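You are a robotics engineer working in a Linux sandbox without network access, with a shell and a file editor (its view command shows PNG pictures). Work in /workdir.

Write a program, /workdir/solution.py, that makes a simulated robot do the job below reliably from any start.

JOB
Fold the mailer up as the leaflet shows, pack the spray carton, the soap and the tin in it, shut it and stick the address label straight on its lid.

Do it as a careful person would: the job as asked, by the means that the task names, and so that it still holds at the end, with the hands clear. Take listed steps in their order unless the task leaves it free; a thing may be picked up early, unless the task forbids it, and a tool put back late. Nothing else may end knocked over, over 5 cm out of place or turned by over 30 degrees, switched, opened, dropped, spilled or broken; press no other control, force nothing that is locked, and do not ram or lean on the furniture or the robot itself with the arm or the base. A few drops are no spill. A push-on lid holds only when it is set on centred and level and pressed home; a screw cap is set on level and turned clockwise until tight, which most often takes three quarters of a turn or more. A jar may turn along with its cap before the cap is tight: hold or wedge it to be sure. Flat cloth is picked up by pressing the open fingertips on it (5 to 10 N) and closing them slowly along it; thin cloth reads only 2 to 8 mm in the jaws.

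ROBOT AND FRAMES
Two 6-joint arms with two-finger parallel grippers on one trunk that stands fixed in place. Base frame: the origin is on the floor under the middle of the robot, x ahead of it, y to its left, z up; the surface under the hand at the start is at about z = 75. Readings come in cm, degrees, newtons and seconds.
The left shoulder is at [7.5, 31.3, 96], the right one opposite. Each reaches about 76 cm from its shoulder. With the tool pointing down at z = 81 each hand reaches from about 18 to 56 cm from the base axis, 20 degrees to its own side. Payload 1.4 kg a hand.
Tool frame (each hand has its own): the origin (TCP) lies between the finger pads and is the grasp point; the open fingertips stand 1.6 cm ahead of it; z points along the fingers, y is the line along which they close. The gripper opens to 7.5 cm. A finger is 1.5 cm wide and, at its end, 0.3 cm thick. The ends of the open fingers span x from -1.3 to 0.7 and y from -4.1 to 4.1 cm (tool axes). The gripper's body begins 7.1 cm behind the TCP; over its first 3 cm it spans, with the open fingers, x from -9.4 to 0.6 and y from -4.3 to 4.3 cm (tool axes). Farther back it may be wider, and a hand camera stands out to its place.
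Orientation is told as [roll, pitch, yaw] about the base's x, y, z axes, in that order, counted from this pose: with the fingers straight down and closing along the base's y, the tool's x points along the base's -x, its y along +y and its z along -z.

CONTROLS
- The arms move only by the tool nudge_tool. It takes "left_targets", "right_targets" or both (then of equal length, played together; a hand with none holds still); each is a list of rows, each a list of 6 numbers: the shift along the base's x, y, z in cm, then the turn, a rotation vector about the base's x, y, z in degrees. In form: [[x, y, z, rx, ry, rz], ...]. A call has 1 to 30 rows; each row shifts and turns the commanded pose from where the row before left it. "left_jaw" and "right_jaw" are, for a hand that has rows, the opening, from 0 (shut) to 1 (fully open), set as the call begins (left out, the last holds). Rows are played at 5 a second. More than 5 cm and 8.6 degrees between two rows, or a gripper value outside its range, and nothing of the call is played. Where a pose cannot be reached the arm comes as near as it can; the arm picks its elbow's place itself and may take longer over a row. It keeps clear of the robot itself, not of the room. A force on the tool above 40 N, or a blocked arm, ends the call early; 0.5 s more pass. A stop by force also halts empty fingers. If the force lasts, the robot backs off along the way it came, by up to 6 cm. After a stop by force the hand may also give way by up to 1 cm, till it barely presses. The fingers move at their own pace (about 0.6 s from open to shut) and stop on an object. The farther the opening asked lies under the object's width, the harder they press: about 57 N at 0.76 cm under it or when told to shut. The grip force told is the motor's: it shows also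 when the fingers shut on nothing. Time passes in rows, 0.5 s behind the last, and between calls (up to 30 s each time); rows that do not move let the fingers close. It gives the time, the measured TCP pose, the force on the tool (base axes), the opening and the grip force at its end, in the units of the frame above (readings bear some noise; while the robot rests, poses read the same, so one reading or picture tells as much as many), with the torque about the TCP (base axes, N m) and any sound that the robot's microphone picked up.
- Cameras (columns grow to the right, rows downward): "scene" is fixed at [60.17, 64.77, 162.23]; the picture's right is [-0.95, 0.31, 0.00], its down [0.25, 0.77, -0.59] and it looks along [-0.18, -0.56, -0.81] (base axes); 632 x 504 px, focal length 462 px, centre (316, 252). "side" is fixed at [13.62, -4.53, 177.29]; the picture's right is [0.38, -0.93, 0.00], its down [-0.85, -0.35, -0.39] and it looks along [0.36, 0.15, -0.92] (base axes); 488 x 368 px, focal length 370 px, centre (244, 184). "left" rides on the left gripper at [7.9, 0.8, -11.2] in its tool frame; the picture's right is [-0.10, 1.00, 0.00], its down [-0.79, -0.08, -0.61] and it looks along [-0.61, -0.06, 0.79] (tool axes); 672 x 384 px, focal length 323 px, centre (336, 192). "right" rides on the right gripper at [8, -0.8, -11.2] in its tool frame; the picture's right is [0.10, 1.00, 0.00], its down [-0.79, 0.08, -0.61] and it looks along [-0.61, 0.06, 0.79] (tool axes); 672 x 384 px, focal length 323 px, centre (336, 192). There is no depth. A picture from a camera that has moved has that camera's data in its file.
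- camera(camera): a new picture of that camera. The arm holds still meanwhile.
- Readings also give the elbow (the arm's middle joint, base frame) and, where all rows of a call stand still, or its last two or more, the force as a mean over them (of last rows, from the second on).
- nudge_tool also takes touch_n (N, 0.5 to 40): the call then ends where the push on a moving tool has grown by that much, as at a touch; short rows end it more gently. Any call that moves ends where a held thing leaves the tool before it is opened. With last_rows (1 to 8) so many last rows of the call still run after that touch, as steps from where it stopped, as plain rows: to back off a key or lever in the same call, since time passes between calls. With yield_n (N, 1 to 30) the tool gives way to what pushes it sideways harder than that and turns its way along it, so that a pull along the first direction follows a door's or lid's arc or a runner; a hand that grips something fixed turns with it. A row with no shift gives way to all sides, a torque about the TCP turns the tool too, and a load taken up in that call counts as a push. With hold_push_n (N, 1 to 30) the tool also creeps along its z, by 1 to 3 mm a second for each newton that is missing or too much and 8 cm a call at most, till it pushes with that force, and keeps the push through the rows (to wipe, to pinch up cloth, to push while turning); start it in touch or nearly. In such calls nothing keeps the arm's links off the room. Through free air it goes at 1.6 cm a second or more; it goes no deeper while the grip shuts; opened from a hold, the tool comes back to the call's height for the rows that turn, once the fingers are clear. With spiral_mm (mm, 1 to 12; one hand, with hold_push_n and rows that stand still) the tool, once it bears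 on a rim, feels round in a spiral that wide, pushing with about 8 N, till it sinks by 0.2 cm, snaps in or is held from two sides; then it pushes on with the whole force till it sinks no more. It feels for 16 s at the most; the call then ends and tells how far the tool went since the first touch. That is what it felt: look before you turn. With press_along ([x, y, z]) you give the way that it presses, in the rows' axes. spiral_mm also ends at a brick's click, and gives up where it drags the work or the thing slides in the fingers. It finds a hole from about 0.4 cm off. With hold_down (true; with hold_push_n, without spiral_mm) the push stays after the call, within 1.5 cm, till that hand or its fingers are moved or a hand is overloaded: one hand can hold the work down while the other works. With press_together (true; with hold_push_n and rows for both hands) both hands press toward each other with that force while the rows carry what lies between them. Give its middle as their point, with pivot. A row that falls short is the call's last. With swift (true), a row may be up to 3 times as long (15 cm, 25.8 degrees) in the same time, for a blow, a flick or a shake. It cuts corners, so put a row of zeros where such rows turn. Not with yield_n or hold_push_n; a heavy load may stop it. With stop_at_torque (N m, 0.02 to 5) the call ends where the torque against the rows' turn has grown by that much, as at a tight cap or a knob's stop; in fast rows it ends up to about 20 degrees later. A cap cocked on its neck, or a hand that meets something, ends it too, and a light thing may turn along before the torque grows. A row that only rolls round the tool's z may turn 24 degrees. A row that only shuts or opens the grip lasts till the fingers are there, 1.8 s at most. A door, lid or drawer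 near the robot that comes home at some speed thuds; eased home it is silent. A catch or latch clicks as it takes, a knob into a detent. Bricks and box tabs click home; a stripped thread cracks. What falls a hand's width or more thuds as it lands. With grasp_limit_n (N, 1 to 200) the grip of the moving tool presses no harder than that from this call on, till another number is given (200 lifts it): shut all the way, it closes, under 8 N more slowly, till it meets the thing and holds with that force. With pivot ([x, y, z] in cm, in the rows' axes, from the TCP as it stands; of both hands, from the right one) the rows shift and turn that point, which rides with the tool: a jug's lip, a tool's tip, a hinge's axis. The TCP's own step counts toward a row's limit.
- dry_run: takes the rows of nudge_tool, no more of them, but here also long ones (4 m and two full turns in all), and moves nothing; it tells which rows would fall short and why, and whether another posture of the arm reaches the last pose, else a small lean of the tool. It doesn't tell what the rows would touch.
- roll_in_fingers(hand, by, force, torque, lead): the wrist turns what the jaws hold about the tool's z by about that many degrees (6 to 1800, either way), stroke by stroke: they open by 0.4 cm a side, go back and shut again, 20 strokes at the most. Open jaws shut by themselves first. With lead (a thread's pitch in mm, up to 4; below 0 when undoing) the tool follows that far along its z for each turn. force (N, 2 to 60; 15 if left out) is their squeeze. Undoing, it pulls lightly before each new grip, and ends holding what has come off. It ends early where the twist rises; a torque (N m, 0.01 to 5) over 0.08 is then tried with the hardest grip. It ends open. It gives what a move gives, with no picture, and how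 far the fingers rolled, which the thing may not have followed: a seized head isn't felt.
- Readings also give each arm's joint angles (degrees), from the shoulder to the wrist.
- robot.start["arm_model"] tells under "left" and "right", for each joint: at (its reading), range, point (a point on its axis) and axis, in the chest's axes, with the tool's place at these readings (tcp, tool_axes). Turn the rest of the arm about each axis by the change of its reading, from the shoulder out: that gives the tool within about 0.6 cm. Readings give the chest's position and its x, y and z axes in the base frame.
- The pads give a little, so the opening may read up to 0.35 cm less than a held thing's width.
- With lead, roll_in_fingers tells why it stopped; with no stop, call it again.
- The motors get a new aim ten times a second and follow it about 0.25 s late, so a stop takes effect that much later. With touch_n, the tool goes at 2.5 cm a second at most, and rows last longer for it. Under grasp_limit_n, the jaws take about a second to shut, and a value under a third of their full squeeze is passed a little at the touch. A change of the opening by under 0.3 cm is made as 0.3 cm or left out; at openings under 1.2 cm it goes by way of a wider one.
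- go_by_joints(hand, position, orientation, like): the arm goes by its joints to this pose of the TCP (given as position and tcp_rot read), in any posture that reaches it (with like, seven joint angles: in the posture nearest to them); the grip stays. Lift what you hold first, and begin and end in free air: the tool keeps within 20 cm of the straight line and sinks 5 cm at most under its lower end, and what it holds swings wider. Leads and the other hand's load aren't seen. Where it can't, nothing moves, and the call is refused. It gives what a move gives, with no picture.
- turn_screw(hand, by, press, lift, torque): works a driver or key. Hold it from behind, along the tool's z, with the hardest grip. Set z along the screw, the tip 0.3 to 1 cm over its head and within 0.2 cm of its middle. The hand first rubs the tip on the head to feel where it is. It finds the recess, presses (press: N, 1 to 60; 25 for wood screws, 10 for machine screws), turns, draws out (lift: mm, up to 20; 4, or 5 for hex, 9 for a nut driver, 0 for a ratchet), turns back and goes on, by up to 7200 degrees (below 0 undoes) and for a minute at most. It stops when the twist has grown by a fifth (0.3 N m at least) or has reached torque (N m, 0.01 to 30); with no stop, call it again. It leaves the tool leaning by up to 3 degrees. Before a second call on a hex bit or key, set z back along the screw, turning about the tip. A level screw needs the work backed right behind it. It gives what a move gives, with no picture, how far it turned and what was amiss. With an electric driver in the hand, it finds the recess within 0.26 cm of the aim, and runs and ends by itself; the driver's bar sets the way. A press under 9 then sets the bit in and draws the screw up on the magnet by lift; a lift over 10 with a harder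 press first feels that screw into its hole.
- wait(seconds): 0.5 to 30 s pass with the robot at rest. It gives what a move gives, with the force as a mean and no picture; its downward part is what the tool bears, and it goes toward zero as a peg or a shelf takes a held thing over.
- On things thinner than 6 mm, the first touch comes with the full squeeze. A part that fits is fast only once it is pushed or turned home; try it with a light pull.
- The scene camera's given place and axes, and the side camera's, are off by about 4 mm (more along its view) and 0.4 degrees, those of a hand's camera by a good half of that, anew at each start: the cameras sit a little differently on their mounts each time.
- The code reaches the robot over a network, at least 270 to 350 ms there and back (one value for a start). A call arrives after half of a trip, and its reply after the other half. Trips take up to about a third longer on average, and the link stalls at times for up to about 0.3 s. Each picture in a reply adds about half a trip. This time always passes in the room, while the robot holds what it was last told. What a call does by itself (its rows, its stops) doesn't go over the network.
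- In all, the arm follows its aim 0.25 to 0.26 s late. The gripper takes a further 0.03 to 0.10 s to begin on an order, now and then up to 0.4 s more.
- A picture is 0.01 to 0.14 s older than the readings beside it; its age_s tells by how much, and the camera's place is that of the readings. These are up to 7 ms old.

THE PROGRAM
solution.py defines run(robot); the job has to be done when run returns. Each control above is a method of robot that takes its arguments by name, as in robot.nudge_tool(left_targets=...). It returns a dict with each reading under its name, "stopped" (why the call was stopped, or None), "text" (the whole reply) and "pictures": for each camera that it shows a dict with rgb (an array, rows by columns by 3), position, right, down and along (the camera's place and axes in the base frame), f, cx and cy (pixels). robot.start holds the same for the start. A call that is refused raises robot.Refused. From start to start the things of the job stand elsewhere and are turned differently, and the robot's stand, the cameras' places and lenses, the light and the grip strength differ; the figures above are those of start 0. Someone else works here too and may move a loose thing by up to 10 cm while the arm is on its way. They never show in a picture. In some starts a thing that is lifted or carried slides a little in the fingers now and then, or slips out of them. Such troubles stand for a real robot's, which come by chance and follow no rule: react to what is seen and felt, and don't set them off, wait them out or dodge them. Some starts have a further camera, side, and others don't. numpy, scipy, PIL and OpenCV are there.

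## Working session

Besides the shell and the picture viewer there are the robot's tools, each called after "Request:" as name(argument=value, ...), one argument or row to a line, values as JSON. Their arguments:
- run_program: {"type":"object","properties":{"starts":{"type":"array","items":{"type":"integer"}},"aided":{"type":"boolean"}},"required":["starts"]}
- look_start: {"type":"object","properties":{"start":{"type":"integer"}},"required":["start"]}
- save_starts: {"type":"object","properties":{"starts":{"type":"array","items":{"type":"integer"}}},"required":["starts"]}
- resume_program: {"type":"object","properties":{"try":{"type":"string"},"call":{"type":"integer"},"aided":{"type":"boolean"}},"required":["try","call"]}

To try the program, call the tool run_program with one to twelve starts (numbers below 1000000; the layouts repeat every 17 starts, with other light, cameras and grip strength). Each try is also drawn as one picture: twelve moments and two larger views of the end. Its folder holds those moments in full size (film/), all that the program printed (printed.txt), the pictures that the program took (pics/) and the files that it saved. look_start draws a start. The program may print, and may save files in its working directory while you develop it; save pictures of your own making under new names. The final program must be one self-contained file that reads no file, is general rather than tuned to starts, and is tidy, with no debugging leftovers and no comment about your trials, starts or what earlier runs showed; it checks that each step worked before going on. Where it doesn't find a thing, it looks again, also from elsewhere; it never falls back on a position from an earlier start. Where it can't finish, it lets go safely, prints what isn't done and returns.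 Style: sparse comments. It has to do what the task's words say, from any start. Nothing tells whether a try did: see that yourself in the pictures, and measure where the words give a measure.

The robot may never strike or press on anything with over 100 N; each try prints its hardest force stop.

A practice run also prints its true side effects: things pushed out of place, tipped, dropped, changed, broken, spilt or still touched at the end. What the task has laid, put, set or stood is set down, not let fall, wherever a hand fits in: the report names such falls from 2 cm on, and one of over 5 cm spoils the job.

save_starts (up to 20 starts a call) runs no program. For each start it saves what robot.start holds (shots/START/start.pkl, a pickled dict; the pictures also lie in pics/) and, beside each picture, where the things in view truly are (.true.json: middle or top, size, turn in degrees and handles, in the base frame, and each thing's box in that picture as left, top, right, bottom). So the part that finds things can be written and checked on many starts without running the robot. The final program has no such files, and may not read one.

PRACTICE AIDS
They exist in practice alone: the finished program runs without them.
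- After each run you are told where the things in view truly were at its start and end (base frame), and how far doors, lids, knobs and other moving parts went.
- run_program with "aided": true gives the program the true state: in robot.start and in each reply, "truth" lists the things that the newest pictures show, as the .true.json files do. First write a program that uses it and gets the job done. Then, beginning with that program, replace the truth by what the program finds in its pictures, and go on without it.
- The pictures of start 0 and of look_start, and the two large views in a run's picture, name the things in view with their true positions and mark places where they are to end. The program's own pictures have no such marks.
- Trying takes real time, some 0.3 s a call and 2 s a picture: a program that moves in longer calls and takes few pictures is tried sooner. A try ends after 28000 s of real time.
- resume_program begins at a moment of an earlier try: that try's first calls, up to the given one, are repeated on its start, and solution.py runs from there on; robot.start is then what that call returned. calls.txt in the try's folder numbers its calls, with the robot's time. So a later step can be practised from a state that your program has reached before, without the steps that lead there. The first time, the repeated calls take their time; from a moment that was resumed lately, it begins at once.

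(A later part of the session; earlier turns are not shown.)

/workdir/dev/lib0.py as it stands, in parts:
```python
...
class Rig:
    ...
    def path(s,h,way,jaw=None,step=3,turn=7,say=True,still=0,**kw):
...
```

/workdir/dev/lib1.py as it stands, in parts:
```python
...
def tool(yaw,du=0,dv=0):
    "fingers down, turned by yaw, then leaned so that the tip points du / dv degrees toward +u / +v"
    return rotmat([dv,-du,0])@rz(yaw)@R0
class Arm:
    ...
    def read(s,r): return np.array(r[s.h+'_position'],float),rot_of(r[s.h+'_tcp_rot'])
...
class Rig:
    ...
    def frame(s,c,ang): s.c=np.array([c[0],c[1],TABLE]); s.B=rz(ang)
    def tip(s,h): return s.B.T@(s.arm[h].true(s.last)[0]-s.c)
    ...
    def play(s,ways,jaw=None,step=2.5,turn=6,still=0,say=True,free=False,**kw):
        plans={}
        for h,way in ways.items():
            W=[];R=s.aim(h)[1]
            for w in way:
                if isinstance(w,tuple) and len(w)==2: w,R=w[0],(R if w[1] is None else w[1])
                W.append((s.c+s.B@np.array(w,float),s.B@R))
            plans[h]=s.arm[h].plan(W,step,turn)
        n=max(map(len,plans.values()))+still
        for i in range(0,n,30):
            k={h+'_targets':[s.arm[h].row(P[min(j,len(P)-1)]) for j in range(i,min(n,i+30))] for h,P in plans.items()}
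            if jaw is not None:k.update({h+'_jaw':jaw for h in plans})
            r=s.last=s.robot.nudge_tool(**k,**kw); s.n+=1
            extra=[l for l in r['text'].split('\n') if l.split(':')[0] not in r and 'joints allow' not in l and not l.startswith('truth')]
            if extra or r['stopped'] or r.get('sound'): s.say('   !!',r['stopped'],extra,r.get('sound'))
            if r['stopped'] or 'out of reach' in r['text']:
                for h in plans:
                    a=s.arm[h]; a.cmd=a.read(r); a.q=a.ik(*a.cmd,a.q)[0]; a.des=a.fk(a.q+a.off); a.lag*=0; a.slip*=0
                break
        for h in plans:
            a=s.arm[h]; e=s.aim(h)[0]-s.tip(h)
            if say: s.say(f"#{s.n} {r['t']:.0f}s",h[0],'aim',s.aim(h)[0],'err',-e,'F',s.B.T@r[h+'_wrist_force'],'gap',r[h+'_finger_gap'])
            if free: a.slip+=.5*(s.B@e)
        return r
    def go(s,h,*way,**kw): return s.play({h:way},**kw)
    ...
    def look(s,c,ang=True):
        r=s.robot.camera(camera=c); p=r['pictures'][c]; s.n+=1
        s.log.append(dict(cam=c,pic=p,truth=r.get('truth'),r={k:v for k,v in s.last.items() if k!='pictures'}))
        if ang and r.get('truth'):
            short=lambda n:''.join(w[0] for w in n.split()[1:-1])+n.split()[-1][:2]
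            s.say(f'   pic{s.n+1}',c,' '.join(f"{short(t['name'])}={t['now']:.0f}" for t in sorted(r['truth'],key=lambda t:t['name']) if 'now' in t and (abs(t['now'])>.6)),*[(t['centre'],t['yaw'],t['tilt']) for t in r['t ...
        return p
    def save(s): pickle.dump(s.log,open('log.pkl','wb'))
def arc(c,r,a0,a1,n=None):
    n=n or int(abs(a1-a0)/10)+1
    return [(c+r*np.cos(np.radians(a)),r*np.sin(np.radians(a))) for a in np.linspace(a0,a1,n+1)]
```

View /tmp/m.png

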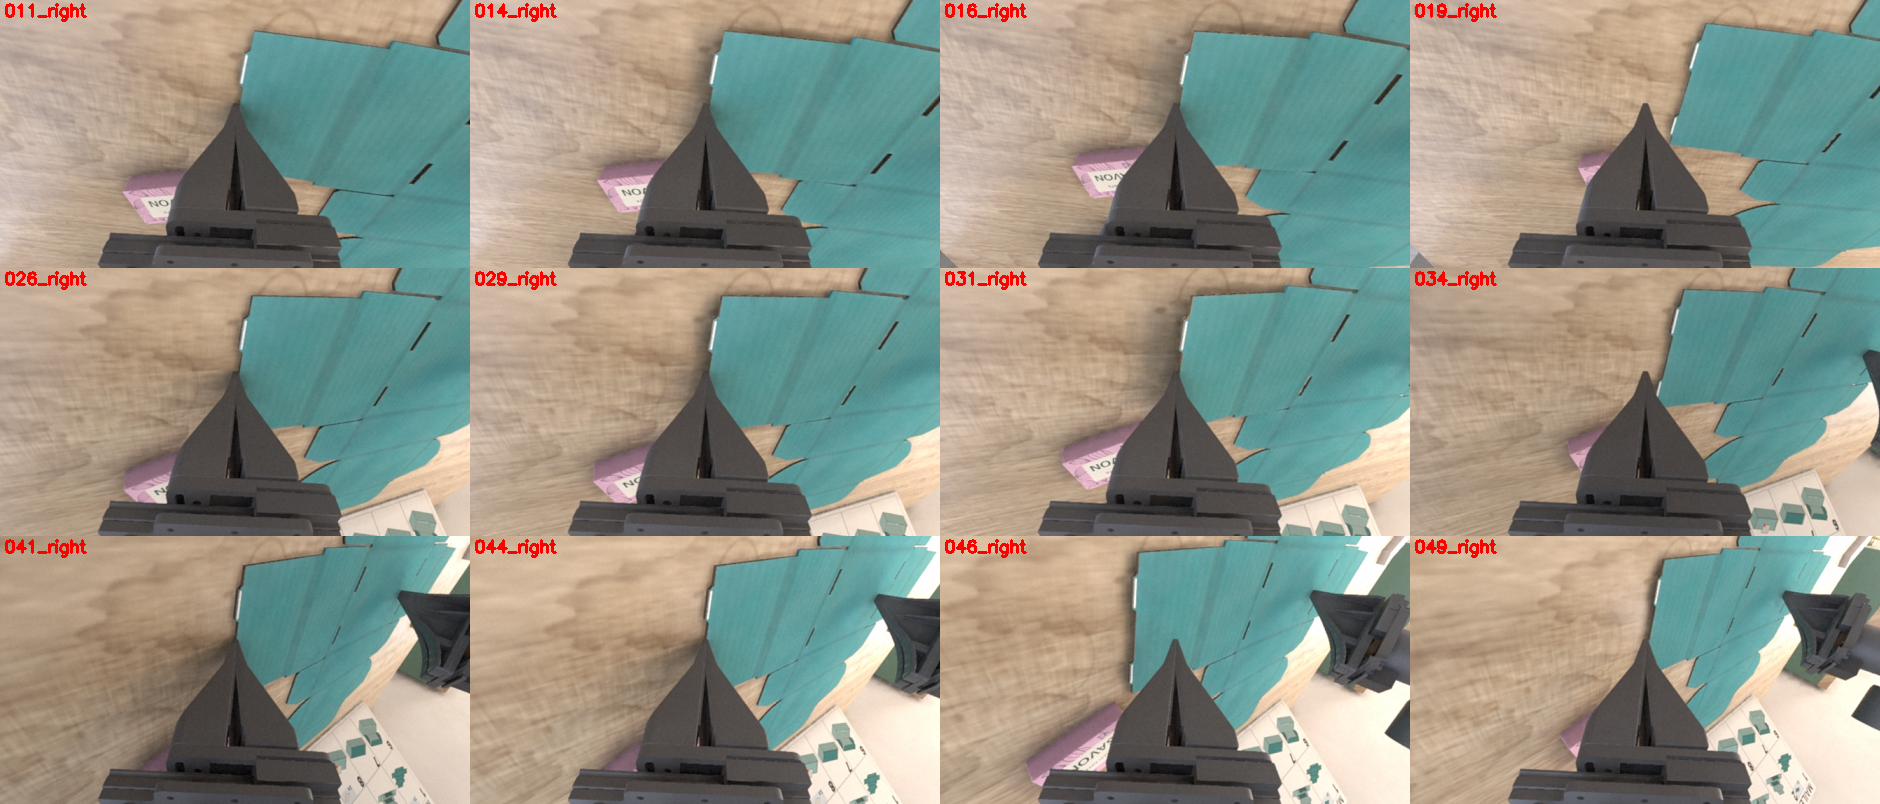

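```bash
cd /workdir; cat > dev/e5.py <<'EOF'
import sys; sys.path.insert(0,'/workdir/dev')
from lib1 import *
def run(robot):
    g=Rig(robot); T={t['name']:t for t in robot.start['truth']}
    g.frame(T['mailer']['centre'],T['mailer']['yaw']+90)
    g.play({'left':[((3,8,10),tool(-45,0,-25))],'right':[((-13.5,-5,10),tool(90,15,0))]},jaw=0,free=True,say=False)
    g.go('left',(3.5,7,2),step=1.5,free=True,say=False); g.go('left',(3.5,7,-1.5),step=.7)
    g.go('right',(-13.3,-5,1.2),step=1.5,free=True,say=False);  g.go('right',(-13.3,-5,-.3),step=.4)
    z=g.tip('right')[2]
    g.go('right',(-13.3,-5,z-.15),(-10.7,-5,z-.15),step=.4)
    g.go('right',(-10.5,-5,z+1.5),(-10,-5,z+3),step=.4); g.look('right')
    g.go('right',((-9,-5,z+4),tool(90,30,0)),step=.4); g.look('right')
    def sweep(a0,a1,r=5):
        return [((u,-5,zz+.3),tool(90,float(np.interp(180-a,[40,90,180],[35,30,0])),0)) for (u,zz),a in zip(arc(-5.64,r,180-a0,180-a1,5),np.linspace(180-a0,180-a1,6))]
    prev=45
    for a in(60,85,110,130,150,170):
        g.go('right',*sweep(prev,a),step=1); g.look('right')
        g.go('right',*sweep(a,25),step=1.5,say=False); g.look('right'); prev=25
    g.last=robot.wait(seconds=20); g.look('right'); g.look('scene')
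    g.save()
EOF
cp dev/e5.py solution.py
```

```text
(no output)
```

Request:
run_program(
  starts=[16],
  aided=true,
)

```text
start 16: the program ran to its end; ended at 85 s after 37 calls; force stops 0; side effects: order box is still touched; picture: runs/008_start16/film.png
truly, at the start (base frame, cm): mailer middle [36.9, 9.1, 75.1], turned -91.0 degrees; spray carton middle [30.1, 49.3, 75.9], turned 126.0 degrees; mailer inside top [37.3, 9.0, 75.3], turned -91.0 degrees; soap middle [45.5, -19.0, 75.8], turned -72.0 degrees; tin middle [46.0, 37.8, 75.8], turned 163.0 degrees; address label middle [56.8, -15.0, 82.5], turned -106.0 degrees; mailer right front ear middle [27.9, -2.9, 75.1], turned to -0.0 degrees (shut 90.0, open 0.0); mailer right outer wall middle [36.8, -4.2, 75.1], turned to -0.0 degrees (shut 90.0, open 0.0); mailer right wall top middle [36.8, -8.0, 75.1], turned to 0.0 degrees (shut 90.0, open 0.0); mailer right inner wall middle [36.7, -11.8, 75.1], turned to 0.0 degrees (shut 90.0, open 0.0); mailer front wall middle [27.9, 9.1, 75.1], turned to 0.0 degrees (shut 90.0, open 0.0); mailer left front ear middle [28.1, 21.1, 75.1], turned to -0.0 degrees (shut 90.0, open 0.0); mailer right back ear middle [45.8, -3.0, 75.1], turned to 0.0 degrees (shut 90.0, open 0.0); mailer left wall top middle [37.1, 26.1, 75.1], turned to 0.0 degrees (shut 90.0, open 0.0); mailer left outer wall middle [37.0, 22.4, 75.1], turned to -0.0 degrees (shut 90.0, open 0.0); mailer left inner wall middle [37.1, 29.9, 75.1], turned to 0.0 degrees (shut 90.0, open 0.0)
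truly, at the end (base frame, cm): mailer middle [37.0, 9.0, 75.1], turned -90.0 degrees; spray carton middle [30.1, 49.3, 75.9], turned 126.0 degrees; mailer inside top [37.4, 9.0, 75.3], turned -90.0 degrees; soap middle [45.5, -19.0, 75.8], turned -72.0 degrees; tin middle [46.0, 37.8, 75.8], turned 163.0 degrees; address label middle [56.8, -15.0, 82.5], turned -106.0 degrees; mailer front wall middle [27.9, 9.0, 75.2], turned to -0.0 degrees (shut 90.0, open 0.0); mailer left back ear middle [46.0, 20.9, 75.2], turned to 0.0 degrees (shut 90.0, open 0.0); mailer left outer wall middle [37.1, 22.3, 75.2], turned to 0.0 degrees (shut 90.0, open 0.0); mailer right front ear middle [27.9, -3.0, 75.2], turned to -0.0 degrees (shut 90.0, open 0.0); mailer back wall middle [46.1, 8.9, 75.1], turned to 0.0 degrees (shut 90.0, open 0.0); mailer left wall top middle [37.1, 26.1, 75.2], turned to -0.0 degrees (shut 90.0, open 0.0); mailer left front ear middle [28.1, 21.1, 75.1], turned to 0.0 degrees (shut 90.0, open 0.0); mailer left inner wall middle [37.1, 29.8, 75.2], turned to -0.0 degrees (shut 90.0, open 0.0); mailer right outer wall middle [36.9, -4.3, 75.2], turned to -0.0 degrees (shut 90.0, open 0.0); mailer left lid wing middle [55.1, 20.1, 75.1], turned to 0.0 degrees (shut 90.0, open 0.0)
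truly, parts that move: mailer right front ear turns from 90 (shut) to 0 (open) degrees: -0 at the start, -0 to -0 on the way, -0 at the end; mailer right outer wall turns from 90 (shut) to 0 (open) degrees: -0 at the start, -0 to -0 on the way, -0 at the end; mailer right wall top turns from 90 (shut) to 0 (open) degrees: 0 at the start, 0 to 0 on the way, -0 at the end; mailer right inner wall turns from 90 (shut) to 0 (open) degrees: 0 at the start, 0 to 0 on the way, 0 at the end; mailer front wall turns from 90 (shut) to 0 (open) degrees: 0 at the start, 0 to 0 on the way, -0 at the end; mailer left front ear turns from 90 (shut) to 0 (open) degrees: -0 at the start, -0 to -0 on the way, 0 at the end; mailer right back ear turns from 90 (shut) to 0 (open) degrees: 0 at the start, 0 to 0 on the way, -0 at the end; mailer left wall top turns from 90 (shut) to 0 (open) degrees: 0 at the start, 0 to 0 on the way, -0 at the end
```

```bash
cd /workdir; cat runs/008*/o.txt; python3 dev/mont.py last 4 .7
```

```text
#3 8s l aim [ 3.5  7.  -1.5] err [-0.01 -0.1   1.92] F [-1.95  2.57 12.1 ] gap 0.0
#5 12s r aim [-13.3  -5.   -0.3] err [ 0.06 -0.1   0.42] F [-1.41  0.28  3.4 ] gap 0.0
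#6 15s r aim [-10.7   -5.    -0.03] err [-0.46 -0.49  0.2 ] F [-3.49 -6.46  3.4 ] gap 0.0
#7 17s r aim [-10.    -5.     3.12] err [-0.21 -0.24  0.16] F [-0.59 -0.81 -1.8 ] gap 0.0
   pic9 right  ([37.0, 9.0, 75.1], -90.0, 0)
#9 20s r aim [-9.   -5.    4.12] err [-0.02 -0.12  0.41] F [ 2.02  4.44 -0.3 ] gap 0.0
   pic11 right  ([37.0, 9.0, 75.1], -90.0, 0)
#11 22s r aim [-8.14 -5.    4.63] err [ 0.14 -0.29  0.39] F [ 0.31 -0.79 -2.2 ] gap 0.0
   pic13 right  ([37.0, 9.0, 75.1], -90.0, 0)
   pic15 right  ([37.0, 9.0, 75.1], -90.0, 0)
#15 29s r aim [-6.08 -5.    5.28] err [ 0.13 -0.36  0.35] F [-1.96 -2.13  1.6 ] gap 0.0
   pic17 right  ([37.0, 9.0, 75.1], -90.0, 0)
   pic19 right  ([37.0, 9.0, 75.1], -90.0, 0)
#19 35s r aim [-3.93 -5.    5.  ] err [ 0.1  -0.44 -0.1 ] F [-3.11 -4.96  0.5 ] gap 0.0
   pic21 right  ([37.0, 9.0, 75.1], -90.0, 0)
   pic23 right  ([37.0, 9.0, 75.1], -90.0, 0)
#23 42s r aim [-2.43 -5.    4.13] err [-0.08 -0.47 -0.  ] F [-2.34 -3.64 -0.1 ] gap 0.0
   pic25 right  ([37.0, 9.0, 75.1], -90.0, 0)
   pic27 right  ([37.0, 9.0, 75.1], -90.0, 0)
#27 50s r aim [-1.31 -5.    2.8 ] err [ 0.01 -0.62 -0.05] F [-3.7  -5.77  1.1 ] gap 0.0
   pic29 right  ([37.0, 9.0, 75.1], -90.0, 0)
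   pic31 right  ([37.0, 9.0, 75.1], -90.0, 0)
#31 58s r aim [-0.72 -5.    1.17] err [-0.09 -0.28 -0.03] F [-6.37 -7.41  0.5 ] gap 0.0
   pic33 right  ([37.0, 9.0, 75.1], -90.0, 0)
   pic35 right  ([37.0, 9.0, 75.1], -90.0, 0)
   pic36 right  ([37.0, 9.0, 75.1], -90.0, 0)
   pic37 scene  ([37.0, 9.0, 75.1], -90.0, 0)
/workdir/runs/008_start16 16
```

View /tmp/m.png

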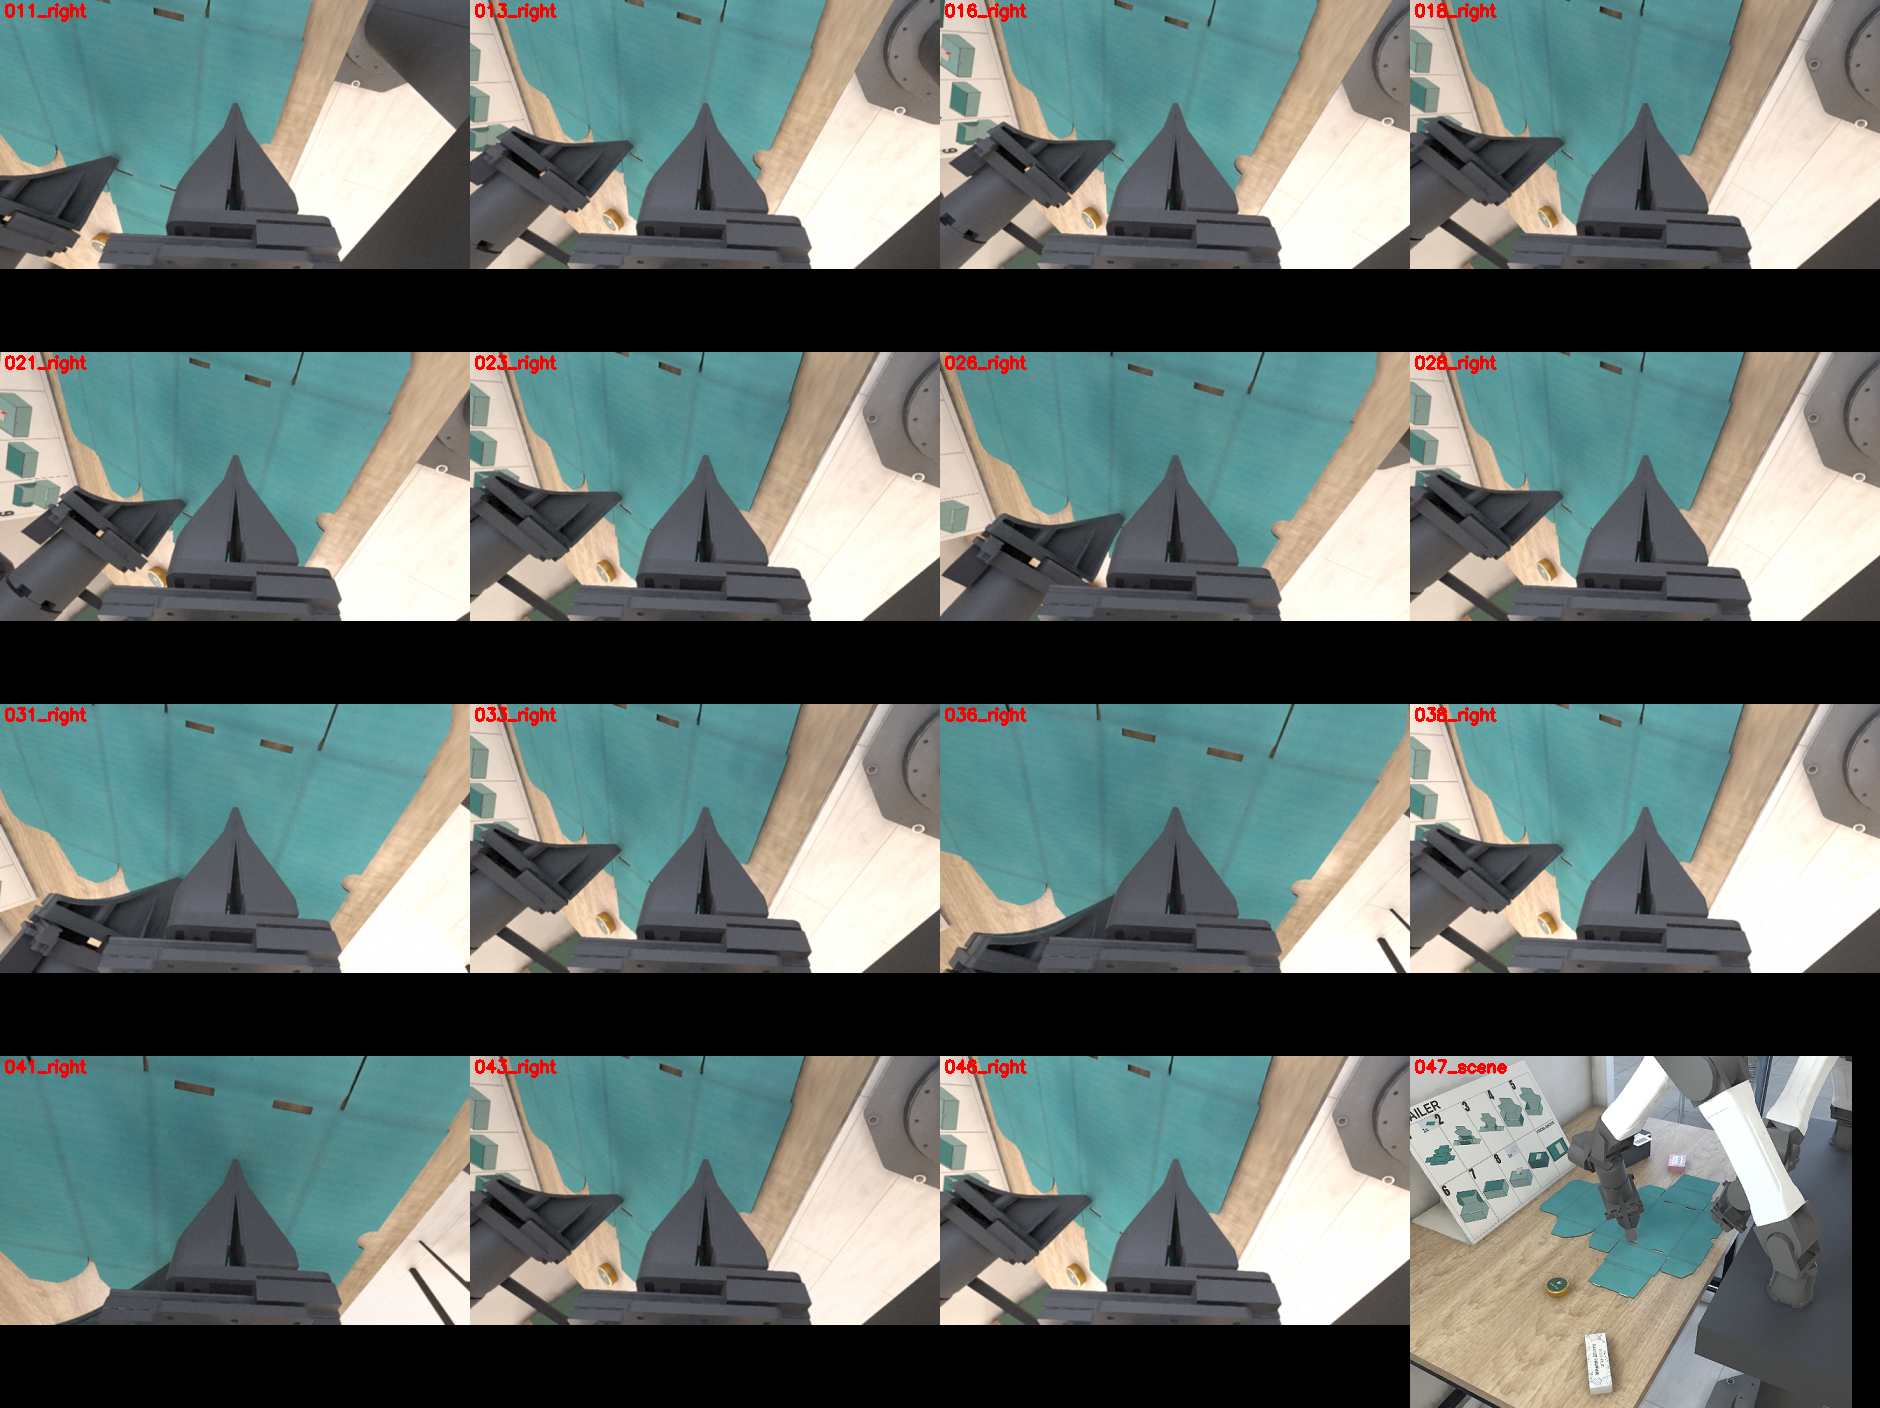

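```bash
cd /workdir; sed -i 's/-13\.3/-14.1/g; s/-10\.7/-11.2/; s/(-10.5,-5/(-11,-5/; s/(-10,-5,z+3)/(-10.4,-5,z+3)/' dev/e5.py; cp dev/e5.py solution.py; sed -i "s/\*\[(t\['centre'\],t\['yaw'\],t\['tilt'\]) for t in r\['truth'\] if t\['name'\]=='mailer'\]/*[f\"@{t['centre']} {t['yaw']:.0f} {t['tilt']}\" for t in r['truth'] if t['name']=='mailer']/" dev/lib1.py
```

```text
(no output)
```

Request:
run_program(
  starts=[16],
  aided=true,
)

```text
start 16: the program ran to its end; ended at 85 s after 37 calls; force stops 0; side effects: order box is still touched; picture: runs/009_start16/film.png
truly, at the start (base frame, cm): mailer middle [36.9, 9.1, 75.1], turned -91.0 degrees; spray carton middle [30.1, 49.3, 75.9], turned 126.0 degrees; mailer inside top [37.3, 9.0, 75.3], turned -91.0 degrees; soap middle [45.5, -19.0, 75.8], turned -72.0 degrees; tin middle [46.0, 37.8, 75.8], turned 163.0 degrees; address label middle [56.8, -15.0, 82.5], turned -106.0 degrees; mailer right front ear middle [27.9, -2.9, 75.1], turned to -0.0 degrees (shut 90.0, open 0.0); mailer right outer wall middle [36.8, -4.2, 75.1], turned to -0.0 degrees (shut 90.0, open 0.0); mailer right wall top middle [36.8, -8.0, 75.1], turned to 0.0 degrees (shut 90.0, open 0.0); mailer right inner wall middle [36.7, -11.8, 75.1], turned to 0.0 degrees (shut 90.0, open 0.0); mailer front wall middle [27.9, 9.1, 75.1], turned to 0.0 degrees (shut 90.0, open 0.0); mailer left front ear middle [28.1, 21.1, 75.1], turned to -0.0 degrees (shut 90.0, open 0.0); mailer right back ear middle [45.8, -3.0, 75.1], turned to 0.0 degrees (shut 90.0, open 0.0); mailer left wall top middle [37.1, 26.1, 75.1], turned to 0.0 degrees (shut 90.0, open 0.0); mailer left outer wall middle [37.0, 22.4,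 75.1], turned to -0.0 degrees (shut 90.0, open 0.0); mailer left inner wall middle [37.1, 29.9, 75.1], turned to 0.0 degrees (shut 90.0, open 0.0)
truly, at the end (base frame, cm): mailer middle [36.9, 9.0, 75.1], turned -91.0 degrees; spray carton middle [30.1, 49.3, 75.9], turned 126.0 degrees; mailer inside top [37.3, 9.0, 75.3], turned -91.0 degrees; soap middle [45.5, -19.0, 75.8], turned -72.0 degrees; tin middle [46.0, 37.8, 75.8], turned 163.0 degrees; address label middle [56.8, -15.0, 82.5], turned -106.0 degrees; mailer front wall middle [27.9, 9.1, 75.2], turned to -0.0 degrees (shut 90.0, open 0.0); mailer left back ear middle [46.0, 20.9, 75.2], turned to 0.0 degrees (shut 90.0, open 0.0); mailer left outer wall middle [37.1, 22.3, 75.2], turned to 0.0 degrees (shut 90.0, open 0.0); mailer right front ear middle [27.9, -2.9, 75.2], turned to -0.0 degrees (shut 90.0, open 0.0); mailer back wall middle [46.1, 8.9, 75.1], turned to 0.0 degrees (shut 90.0, open 0.0); mailer left wall top middle [37.1, 26.1, 75.2], turned to -0.0 degrees (shut 90.0, open 0.0); mailer right outer wall middle [36.8, -4.3, 75.2], turned to -0.0 degrees (shut 90.0, open 0.0); mailer left front ear middle [28.1, 21.1, 75.1], turned to 0.0 degrees (shut 90.0, open 0.0); mailer left inner wall middle [37.2, 29.8, 75.2], turned to -0.0 degrees (shut 90.0, open 0.0); mailer left lid wing middle [55.1, 20.1, 75.1], turned to 0.0 degrees (shut 90.0, open 0.0)
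truly, parts that move: mailer right front ear turns from 90 (shut) to 0 (open) degrees: -0 at the start, -0 to -0 on the way, -0 at the end; mailer right outer wall turns from 90 (shut) to 0 (open) degrees: -0 at the start, -0 to -0 on the way, -0 at the end; mailer right wall top turns from 90 (shut) to 0 (open) degrees: 0 at the start, 0 to 0 on the way, -0 at the end; mailer right inner wall turns from 90 (shut) to 0 (open) degrees: 0 at the start, 0 to 0 on the way, 0 at the end; mailer front wall turns from 90 (shut) to 0 (open) degrees: 0 at the start, 0 to 0 on the way, -0 at the end; mailer left front ear turns from 90 (shut) to 0 (open) degrees: -0 at the start, -0 to -0 on the way, 0 at the end; mailer right back ear turns from 90 (shut) to 0 (open) degrees: 0 at the start, 0 to 0 on the way, -0 at the end; mailer left wall top turns from 90 (shut) to 0 (open) degrees: 0 at the start, 0 to 0 on the way, -0 at the end
```

```bash
cd /workdir; cat runs/009*/o.txt
```

```text
#3 8s l aim [ 3.5  7.  -1.5] err [-0.01 -0.1   1.92] F [-1.95  2.57 12.1 ] gap 0.0
#5 11s r aim [-14.09  -4.98   4.2 ] err [-0. -0. -0.] F [1.29 0.52 1.6 ] gap 0.0
#6 12s r aim [-14.1   -4.98   4.19] err [-0. -0. -0.] F [ 0.7  -0.09  1.8 ] gap 0.0
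#7 16s r aim [-10.4  -5.    7.2] err [ 0.13 -0.71 -0.65] F [-1.11  0.58 -2.5 ] gap 0.0
   pic9 right  @[36.9, 9.0, 75.1] -91 0
#9 18s r aim [-9.  -5.   8.2] err [-0.03 -0.5  -0.46] F [ 1.9   5.73 -1.  ] gap 0.0
   pic11 right  @[36.9, 9.0, 75.1] -91 0
#11 22s r aim [-8.14 -5.    4.63] err [ 0.07 -0.69 -0.39] F [-0.39 -0.41 -2.3 ] gap 0.0
   pic13 right  @[36.9, 9.0, 75.1] -91 0
   pic15 right  @[36.9, 9.0, 75.1] -91 0
#15 28s r aim [-6.08 -5.    5.28] err [ 0.1  -0.82 -0.42] F [-2.03 -4.14  1.2 ] gap 0.0
   pic17 right  @[36.9, 9.0, 75.1] -91 0
   pic19 right  @[36.9, 9.0, 75.1] -91 0
#19 35s r aim [-3.93 -5.    5.  ] err [ 0.21 -0.8  -0.79] F [-1.06 -2.32 -0.4 ] gap 0.0
   pic21 right  @[36.9, 9.0, 75.1] -91 0
   pic23 right  @[36.9, 9.0, 75.1] -91 0
#23 41s r aim [-2.43 -5.    4.13] err [ 0.05 -0.91 -0.7 ] F [-2.62 -4.55 -0.3 ] gap 0.0
   pic25 right  @[36.9, 9.0, 75.1] -91 0
   pic27 right  @[36.9, 9.0, 75.1] -91 0
#27 49s r aim [-1.31 -5.    2.8 ] err [ 0.09 -0.99 -0.63] F [-2.35 -2.94  0.9 ] gap 0.0
   pic29 right  @[36.9, 9.0, 75.1] -91 0
   pic31 right  @[36.9, 9.0, 75.1] -91 0
#31 58s r aim [-0.72 -5.    1.17] err [ 0.03 -0.74 -0.63] F [-6.17 -7.41  2.3 ] gap 0.0
   pic33 right  @[36.9, 9.0, 75.1] -91 0
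   pic35 right  @[36.9, 9.0, 75.1] -91 0
   pic36 right  @[36.9, 9.0, 75.1] -91 0
   pic37 scene  @[36.9, 9.0, 75.1] -91 0
```

```bash
cd /workdir; cat runs/009*/printed.txt | head; cat runs/009*/calls.txt | head -8; cat > /tmp/f.py <<'EOF'
import pickle
L=pickle.load(open('/workdir/runs/009_start16/log.pkl','rb'))
print(L[0]['r']['text'][:1500])
EOF
python3 /tmp/f.py
```

```text
1 3.8 s nudge_tool
2 5.8 s nudge_tool
3 8.1 s nudge_tool
4 10.1 s nudge_tool
5 11.2 s nudge_tool
6 12.3 s nudge_tool
7 16.0 s nudge_tool
8 16.4 s camera
t: 16.0
left_position: [40.61, 16.54, 76.9]
left_tcp_rot: [-18.4, -16.8, -42.6]
left_wrist_force: [-2.5, 2.0, 12.6]
left_moment: [0.12, -0.02, -0.07]
left_finger_gap: 0.0
left_grip_force: 41.2
left_joint angles: [13.8, 39.1, 0.0, 103.5, 31.8, 65.8, -30.3]
left_elbow: [24.09, 25.5, 116.52]
right_position: [26.12, 3.7, 83.1]
right_tcp_rot: [-14.9, 1.0, 89.1]
right_wrist_force: [-1.1, 0.6, -2.5]
right_moment: [0.04, -0.06, -0.03]
right_finger_gap: 0.0
right_grip_force: 39.4
right_joint angles: [67.5, 37.5, 0.0, 90.8, 47.1, 104.2, -22.3]
right_elbow: [12.89, -13.31, 116.89]
right joints allow a turn about the tool's z of: [140.0, -90.0]
chest position: [-0.02, -0.0, 96.0]
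chest axes: [[1.0, 0.0, 0.0002], [0.0, 1.0, 0.0], [-0.0002, 0.0, 1.0]]
```

```bash
cd /workdir; python3 - <<'EOF'
s=open('dev/lib1.py').read()
s=s.replace("""if l.split(':')[0] not in r and 'joints allow' not in l and not l.startswith('truth')]""","""if not re.match(r't:|left_|right_|chest|truth|.*joints allow',l)]""")
s=s.replace("r['stopped'],extra,r.get('sound'))","s.n,r['stopped'],extra)")
open('dev/lib1.py','w').write(s)
EOF
```

```text
(no output)
```

Request:
run_program(
  starts=[3],
  aided=true,
)

```text
start 3: the program ran to its end; ended at 85 s after 37 calls; force stops 0; side effects: order box is still touched; picture: runs/010_start3/film.png
truly, at the start (base frame, cm): mailer middle [40.2, 9.3, 75.1], turned -89.0 degrees; spray carton middle [42.0, 47.9, 75.9], turned -149.0 degrees; mailer inside top [40.6, 9.3, 75.3], turned -89.0 degrees; soap middle [31.4, -19.2, 75.8], turned 57.0 degrees; tin middle [29.3, 31.5, 75.8], turned 24.0 degrees; address label middle [54.8, -23.6, 82.5], turned -67.0 degrees; mailer left front ear middle [30.9, 21.1, 75.1], turned to -0.0 degrees (shut 90.0, open 0.0); mailer right front ear middle [31.5, -2.9, 75.1], turned to -0.0 degrees (shut 90.0, open 0.0); mailer left outer wall middle [39.9, 22.6, 75.1], turned to -0.0 degrees (shut 90.0, open 0.0); mailer left wall top middle [39.8, 26.3, 75.1], turned to 0.0 degrees (shut 90.0, open 0.0); mailer left inner wall middle [39.7, 30.1, 75.1], turned to 0.0 degrees (shut 90.0, open 0.0); mailer front wall middle [31.1, 9.1, 75.1], turned to 0.0 degrees (shut 90.0, open 0.0); mailer right wall top middle [40.6, -7.8, 75.1], turned to 0.0 degrees (shut 90.0, open 0.0); mailer right outer wall middle [40.5, -4.0, 75.1], turned to -0.0 degrees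 (shut 90.0, open 0.0); mailer right inner wall middle [40.6, -11.5, 75.1], turned to 0.0 degrees (shut 90.0, open 0.0); mailer left back ear middle [48.9, 21.5, 75.1], turned to 0.0 degrees (shut 90.0, open 0.0)
truly, at the end (base frame, cm): mailer middle [40.4, 9.1, 75.1], turned -88.0 degrees; spray carton middle [42.0, 47.9, 75.9], turned -149.0 degrees; mailer inside top [40.8, 9.1, 75.3], turned -88.0 degrees; soap middle [31.4, -19.2, 75.8], turned 57.0 degrees; tin middle [29.3, 31.5, 75.8], turned 24.0 degrees; address label middle [54.8, -23.6, 82.5], turned -67.0 degrees; mailer front wall middle [31.3, 8.8, 75.2], turned to 0.9 degrees (shut 90.0, open 0.0); mailer left outer wall middle [39.9, 22.4, 75.1], turned to 0.0 degrees (shut 90.0, open 0.0); mailer left back ear middle [48.9, 21.4, 75.2], turned to 0.0 degrees (shut 90.0, open 0.0); mailer right front ear middle [31.9, -3.2, 75.2], turned to -0.0 degrees (shut 90.0, open 0.0); mailer back wall middle [49.5, 9.4, 75.1], turned to 0.0 degrees (shut 90.0, open 0.0); mailer left wall top middle [39.7, 26.2, 75.2], turned to -0.0 degrees (shut 90.0, open 0.0); mailer left front ear middle [31.0, 20.8, 75.2], turned to -0.0 degrees (shut 90.0, open 0.0); mailer right outer wall middle [40.9, -4.2, 75.2], turned to -0.0 degrees (shut 90.0, open 0.0); mailer left inner wall middle [39.6, 29.9, 75.2], turned to -0.0 degrees (shut 90.0, open 0.0); mailer left lid wing middle [58.0, 21.0, 75.1], turned to 0.0 degrees (shut 90.0, open 0.0)
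truly, parts that move: mailer left front ear turns from 90 (shut) to 0 (open) degrees: -0 at the start, -0 to -0 on the way, -0 at the end; mailer right front ear turns from 90 (shut) to 0 (open) degrees: -0 at the start, -0 to -0 on the way, -0 at the end; mailer left outer wall turns from 90 (shut) to 0 (open) degrees: -0 at the start, -0 to -0 on the way, 0 at the end; mailer left wall top turns from 90 (shut) to 0 (open) degrees: 0 at the start, 0 to 0 on the way, -0 at the end; mailer left inner wall turns from 90 (shut) to 0 (open) degrees: 0 at the start, 0 to 0 on the way, -0 at the end; mailer front wall turns from 90 (shut) to 0 (open) degrees: 0 at the start, 0 to 1 on the way, 0.9 at the end; mailer right wall top turns from 90 (shut) to 0 (open) degrees: 0 at the start, 0 to 0 on the way, -0 at the end; mailer right outer wall turns from 90 (shut) to 0 (open) degrees: -0 at the start, -0 to -0 on the way, -0 at the end
```

```bash
cd /workdir; cat runs/010*/o.txt
```

```text
#3 8s l aim [ 3.5  7.  -1.5] err [-0.02 -0.08  1.63] F [-4.06  2.37 10.2 ] gap 0.0
#5 12s r aim [-14.1  -5.   -0.3] err [-0.1  -0.02  0.66] F [-1.11 -0.68  5.5 ] gap 0.0
#6 15s r aim [-11.2   -5.     0.21] err [-1.64 -0.16  0.14] F [-4.74 -2.32  3.8 ] gap 0.0
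#7 18s r aim [-10.4   -5.     3.36] err [-0.27 -0.04 -0.05] F [ 0.2  0.1 -2.1] gap 0.0
   pic9 right fwa=1 @[40.3, 9.2, 75.1] -88 0
#9 20s r aim [-9.   -5.    4.36] err [0.02 0.14 0.28] F [ 1.57  3.77 -0.6 ] gap 0.0
   pic11 right fwa=1 @[40.4, 9.2, 75.1] -88 0
#11 23s r aim [-8.14 -5.    4.63] err [ 0.12 -0.18  0.26] F [-1.39  0.82 -2.3 ] gap 0.0
   pic13 right fwa=1 @[40.4, 9.2, 75.1] -88 0
   pic15 right fwa=1 @[40.4, 9.2, 75.1] -88 0
#15 29s r aim [-6.08 -5.    5.28] err [ 0.09 -0.34 -0.25] F [-2.67 -4.15  1.1 ] gap 0.0
   pic17 right fwa=1 @[40.4, 9.1, 75.1] -88 0
   pic19 right fwa=1 @[40.4, 9.1, 75.1] -88 0
#19 35s r aim [-3.93 -5.    5.  ] err [ 0.06 -0.27 -0.06] F [-3.68 -4.84  0.5 ] gap 0.0
   pic21 right fwa=1 @[40.4, 9.1, 75.1] -88 0
   pic23 right fwa=1 @[40.4, 9.1, 75.1] -88 0
#23 42s r aim [-2.43 -5.    4.13] err [-0.06 -0.25 -0.13] F [-4.2  -5.43  0.3 ] gap 0.0
   pic25 right fwa=1 @[40.4, 9.1, 75.1] -88 0
   pic27 right fwa=1 @[40.4, 9.1, 75.1] -88 0
#27 50s r aim [-1.31 -5.    2.8 ] err [-0.14 -0.47 -0.19] F [-3.89 -5.13  1.  ] gap 0.0
   pic29 right fwa=1 @[40.4, 9.1, 75.1] -88 0
   pic31 right fwa=1 @[40.4, 9.1, 75.1] -88 0
#31 58s r aim [-0.72 -5.    1.17] err [-0.06 -0.38 -0.04] F [-5.83 -7.4   1.5 ] gap 0.0
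   pic33 right fwa=1 @[40.4, 9.1, 75.1] -88 0
   pic35 right fwa=1 @[40.4, 9.1, 75.1] -88 0
   pic36 right fwa=1 @[40.4, 9.1, 75.1] -88 0
   pic37 scene fwa=1 @[40.4, 9.1, 75.1] -88 0
```

```bash
cd /workdir; cat > dev/e5.py <<'EOF'
import sys; sys.path.insert(0,'/workdir/dev')
from lib1 import *
def run(robot):
    g=Rig(robot); T={t['name']:t for t in robot.start['truth']}
    g.frame(T['mailer']['centre'],T['mailer']['yaw']+90)
    V=-2.5
    g.play({'left':[((4,3,10),tool(-50,-5,-35))],'right':[((-13.5,V,10),tool(90,8,0))]},jaw=0,free=True,say=False)
    g.go('left',(4,0,2),step=1.5,free=True,say=False); g.go('left',(4,0,-2.2),step=.7)
    g.go('right',(-13.8,V,1.2),step=1.5,free=True,say=False);  g.go('right',(-13.8,V,-.3),step=.4)
    z=g.tip('right')[2]
    g.go('right',(-13.8,V,z-.15),(-9.3,V,z-.15),step=.4)
    g.go('right',(-9.3,V,z+1.2),step=.4); g.look('right')
    g.go('right',(-9,V,z+3),step=.4); g.look('right')
    g.go('right',((-8.5,V,z+4),tool(90,30,0)),step=.4); g.look('right')
    def sweep(a0,a1,r=5):
        return [((u,V-1,zz+.3),tool(90,float(np.interp(a,[60,90,180],[30,25,0])),float(np.interp(a,[60,130],[0,25])))) for (u,zz),a in zip(arc(-5.64,r,180-a0,180-a1,5),np.linspace(a0,a1,6))]
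    prev=45
    for a in(60,85,110,130,150,170):
        g.go('right',*sweep(prev,a),step=1); g.look('right')
        g.go('right',*sweep(a,25),step=1.5,say=False); g.look('right'); prev=25
    g.last=robot.wait(seconds=20); g.look('right'); g.look('scene')
    g.save()
EOF
cp dev/e5.py solution.py
```

```text
(no output)
```

Request:
run_program(
  starts=[3],
  aided=true,
)

```text
start 3: the program ran to its end; ended at 87 s after 39 calls; force stops 0; side effects: order box is still touched; picture: runs/011_start3/film.png
truly, at the start (base frame, cm): mailer middle [40.2, 9.3, 75.1], turned -89.0 degrees; spray carton middle [42.0, 47.9, 75.9], turned -149.0 degrees; mailer inside top [40.6, 9.3, 75.3], turned -89.0 degrees; soap middle [31.4, -19.2, 75.8], turned 57.0 degrees; tin middle [29.3, 31.5, 75.8], turned 24.0 degrees; address label middle [54.8, -23.6, 82.5], turned -67.0 degrees; mailer left front ear middle [30.9, 21.1, 75.1], turned to -0.0 degrees (shut 90.0, open 0.0); mailer right front ear middle [31.5, -2.9, 75.1], turned to -0.0 degrees (shut 90.0, open 0.0); mailer left outer wall middle [39.9, 22.6, 75.1], turned to -0.0 degrees (shut 90.0, open 0.0); mailer left wall top middle [39.8, 26.3, 75.1], turned to 0.0 degrees (shut 90.0, open 0.0); mailer left inner wall middle [39.7, 30.1, 75.1], turned to 0.0 degrees (shut 90.0, open 0.0); mailer front wall middle [31.1, 9.1, 75.1], turned to 0.0 degrees (shut 90.0, open 0.0); mailer right wall top middle [40.6, -7.8, 75.1], turned to 0.0 degrees (shut 90.0, open 0.0); mailer right outer wall middle [40.5, -4.0, 75.1], turned to -0.0 degrees (shut 90.0, open 0.0); mailer right inner wall middle [40.6, -11.5, 75.1], turned to 0.0 degrees (shut 90.0, open 0.0); mailer left back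 ear middle [48.9, 21.5, 75.1], turned to 0.0 degrees (shut 90.0, open 0.0)
truly, at the end (base frame, cm): mailer middle [40.3, 9.1, 75.1], turned -89.0 degrees; spray carton middle [42.0, 47.9, 75.9], turned -149.0 degrees; mailer inside top [40.7, 9.1, 75.3], turned -89.0 degrees; soap middle [31.4, -19.2, 75.8], turned 57.0 degrees; tin middle [29.3, 31.5, 75.8], turned 24.0 degrees; address label middle [54.8, -23.6, 82.5], turned -67.0 degrees; mailer back wall middle [49.4, 9.3, 75.1], turned to 0.0 degrees (shut 90.0, open 0.0); mailer front wall middle [31.2, 8.9, 75.1], turned to -0.0 degrees (shut 90.0, open 0.0); mailer right front ear middle [31.6, -3.1, 75.2], turned to 0.0 degrees (shut 90.0, open 0.0); mailer left back ear middle [49.0, 21.3, 75.1], turned to 0.0 degrees (shut 90.0, open 0.0); mailer left outer wall middle [40.0, 22.4, 75.1], turned to 0.0 degrees (shut 90.0, open 0.0); mailer right back ear middle [49.5, -2.7, 75.1], turned to 0.0 degrees (shut 90.0, open 0.0); mailer right outer wall middle [40.6, -4.2, 75.1], turned to 0.0 degrees (shut 90.0, open 0.0); mailer lid middle [58.3, 9.6, 75.1], turned to -0.0 degrees (shut 90.0, open 0.0); mailer right wall top middle [40.7, -8.0, 75.2], turned to -0.0 degrees (shut 90.0, open 0.0); mailer left front ear middle [31.1, 20.9, 75.2], turned to 0.0 degrees (shut 90.0, open 0.0)
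truly, parts that move: mailer left front ear turns from 90 (shut) to 0 (open) degrees: -0 at the start, -0 to -0 on the way, 0 at the end; mailer right front ear turns from 90 (shut) to 0 (open) degrees: -0 at the start, -0 to -0 on the way, 0 at the end; mailer left outer wall turns from 90 (shut) to 0 (open) degrees: -0 at the start, -0 to -0 on the way, 0 at the end; mailer left wall top turns from 90 (shut) to 0 (open) degrees: 0 at the start, 0 to 0 on the way, -0 at the end; mailer left inner wall turns from 90 (shut) to 0 (open) degrees: 0 at the start, 0 to 0 on the way, 0 at the end; mailer front wall turns from 90 (shut) to 0 (open) degrees: 0 at the start, 0 to 0 on the way, -0 at the end; mailer right wall top turns from 90 (shut) to 0 (open) degrees: 0 at the start, 0 to 0 on the way, -0 at the end; mailer right outer wall turns from 90 (shut) to 0 (open) degrees: -0 at the start, -0 to -0 on the way, 0 at the end
```

```bash
cd /workdir; cat runs/011*/o.txt
```

```text
   !! 3 None ['left hand out of reach, approached as far as the arm can: row 7 (row 7: the arm would meet the other arm; short by 0.7 cm and 0.0 degrees)']
#3 8s l aim [ 3.96 -0.22  0.18] err [-0. -0. -0.] F [-2.57  1.95  8.1 ] gap 0.0
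#5 12s r aim [-13.8  -2.5  -0.3] err [-0.04  0.06  0.6 ] F [-0.51 -0.49  4.7 ] gap 0.0
#6 16s r aim [-9.3  -2.5   0.15] err [-1.05 -0.27  0.44] F [-3.42 -1.14  3.5 ] gap 0.0
#7 17s r aim [-9.3 -2.5  1.5] err [-0.35  0.08  0.19] F [-0.3  -0.19 -2.3 ] gap 0.0
   pic9 right  @[40.3, 9.2, 75.1] -89 0
#9 20s r aim [-9.  -2.5  3.3] err [-0.18  0.01  0.17] F [-0.6  -0.19 -1.6 ] gap 0.0
   pic11 right  @[40.3, 9.2, 75.1] -89 0
#11 22s r aim [-8.5 -2.5  4.3] err [0.06 0.07 0.3 ] F [2.87 3.95 0.1 ] gap 0.0
   pic13 right  @[40.3, 9.2, 75.1] -89 0
#13 25s r aim [-8.14 -3.5   4.63] err [ 0.03 -0.24  0.3 ] F [-0.71 -0.29 -1.8 ] gap 0.0
   pic15 right  @[40.3, 9.2, 75.1] -89 0
   pic17 right  @[40.3, 9.2, 75.1] -89 0
#17 31s r aim [-6.08 -3.5   5.28] err [ 0.17 -0.07  0.41] F [ 1.07  3.78 -1.6 ] gap 0.0
   pic19 right  @[40.3, 9.2, 75.1] -89 0
   pic21 right  @[40.3, 9.2, 75.1] -89 0
#21 37s r aim [-3.93 -3.5   5.  ] err [0.11 0.05 0.27] F [ 1.45  3.08 -1.2 ] gap 0.0
   pic23 right  @[40.3, 9.2, 75.1] -89 0
   pic25 right  @[40.3, 9.2, 75.1] -89 0
#25 44s r aim [-2.43 -3.5   4.13] err [ 0.03 -0.26 -0.2 ] F [-3.43 -1.94  1.1 ] gap 0.0
   pic27 right  @[40.3, 9.2, 75.1] -89 0
   pic29 right  @[40.3, 9.2, 75.1] -89 0
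#29 52s r aim [-1.31 -3.5   2.8 ] err [-0.14 -0.26 -0.04] F [-2.63 -1.85  0.6 ] gap 0.0
   pic31 right  @[40.3, 9.2, 75.1] -89 0
   pic33 right  @[40.3, 9.2, 75.1] -89 0
#33 61s r aim [-0.72 -3.5   1.17] err [-0.05 -0.32 -0.18] F [-4.66 -3.42  0.9 ] gap 0.0
   pic35 right  @[40.3, 9.1, 75.1] -89 0
   pic37 right  @[40.3, 9.1, 75.1] -89 0
   pic38 right  @[40.3, 9.1, 75.1] -89 0
   pic39 scene  @[40.3, 9.1, 75.1] -89 0
```

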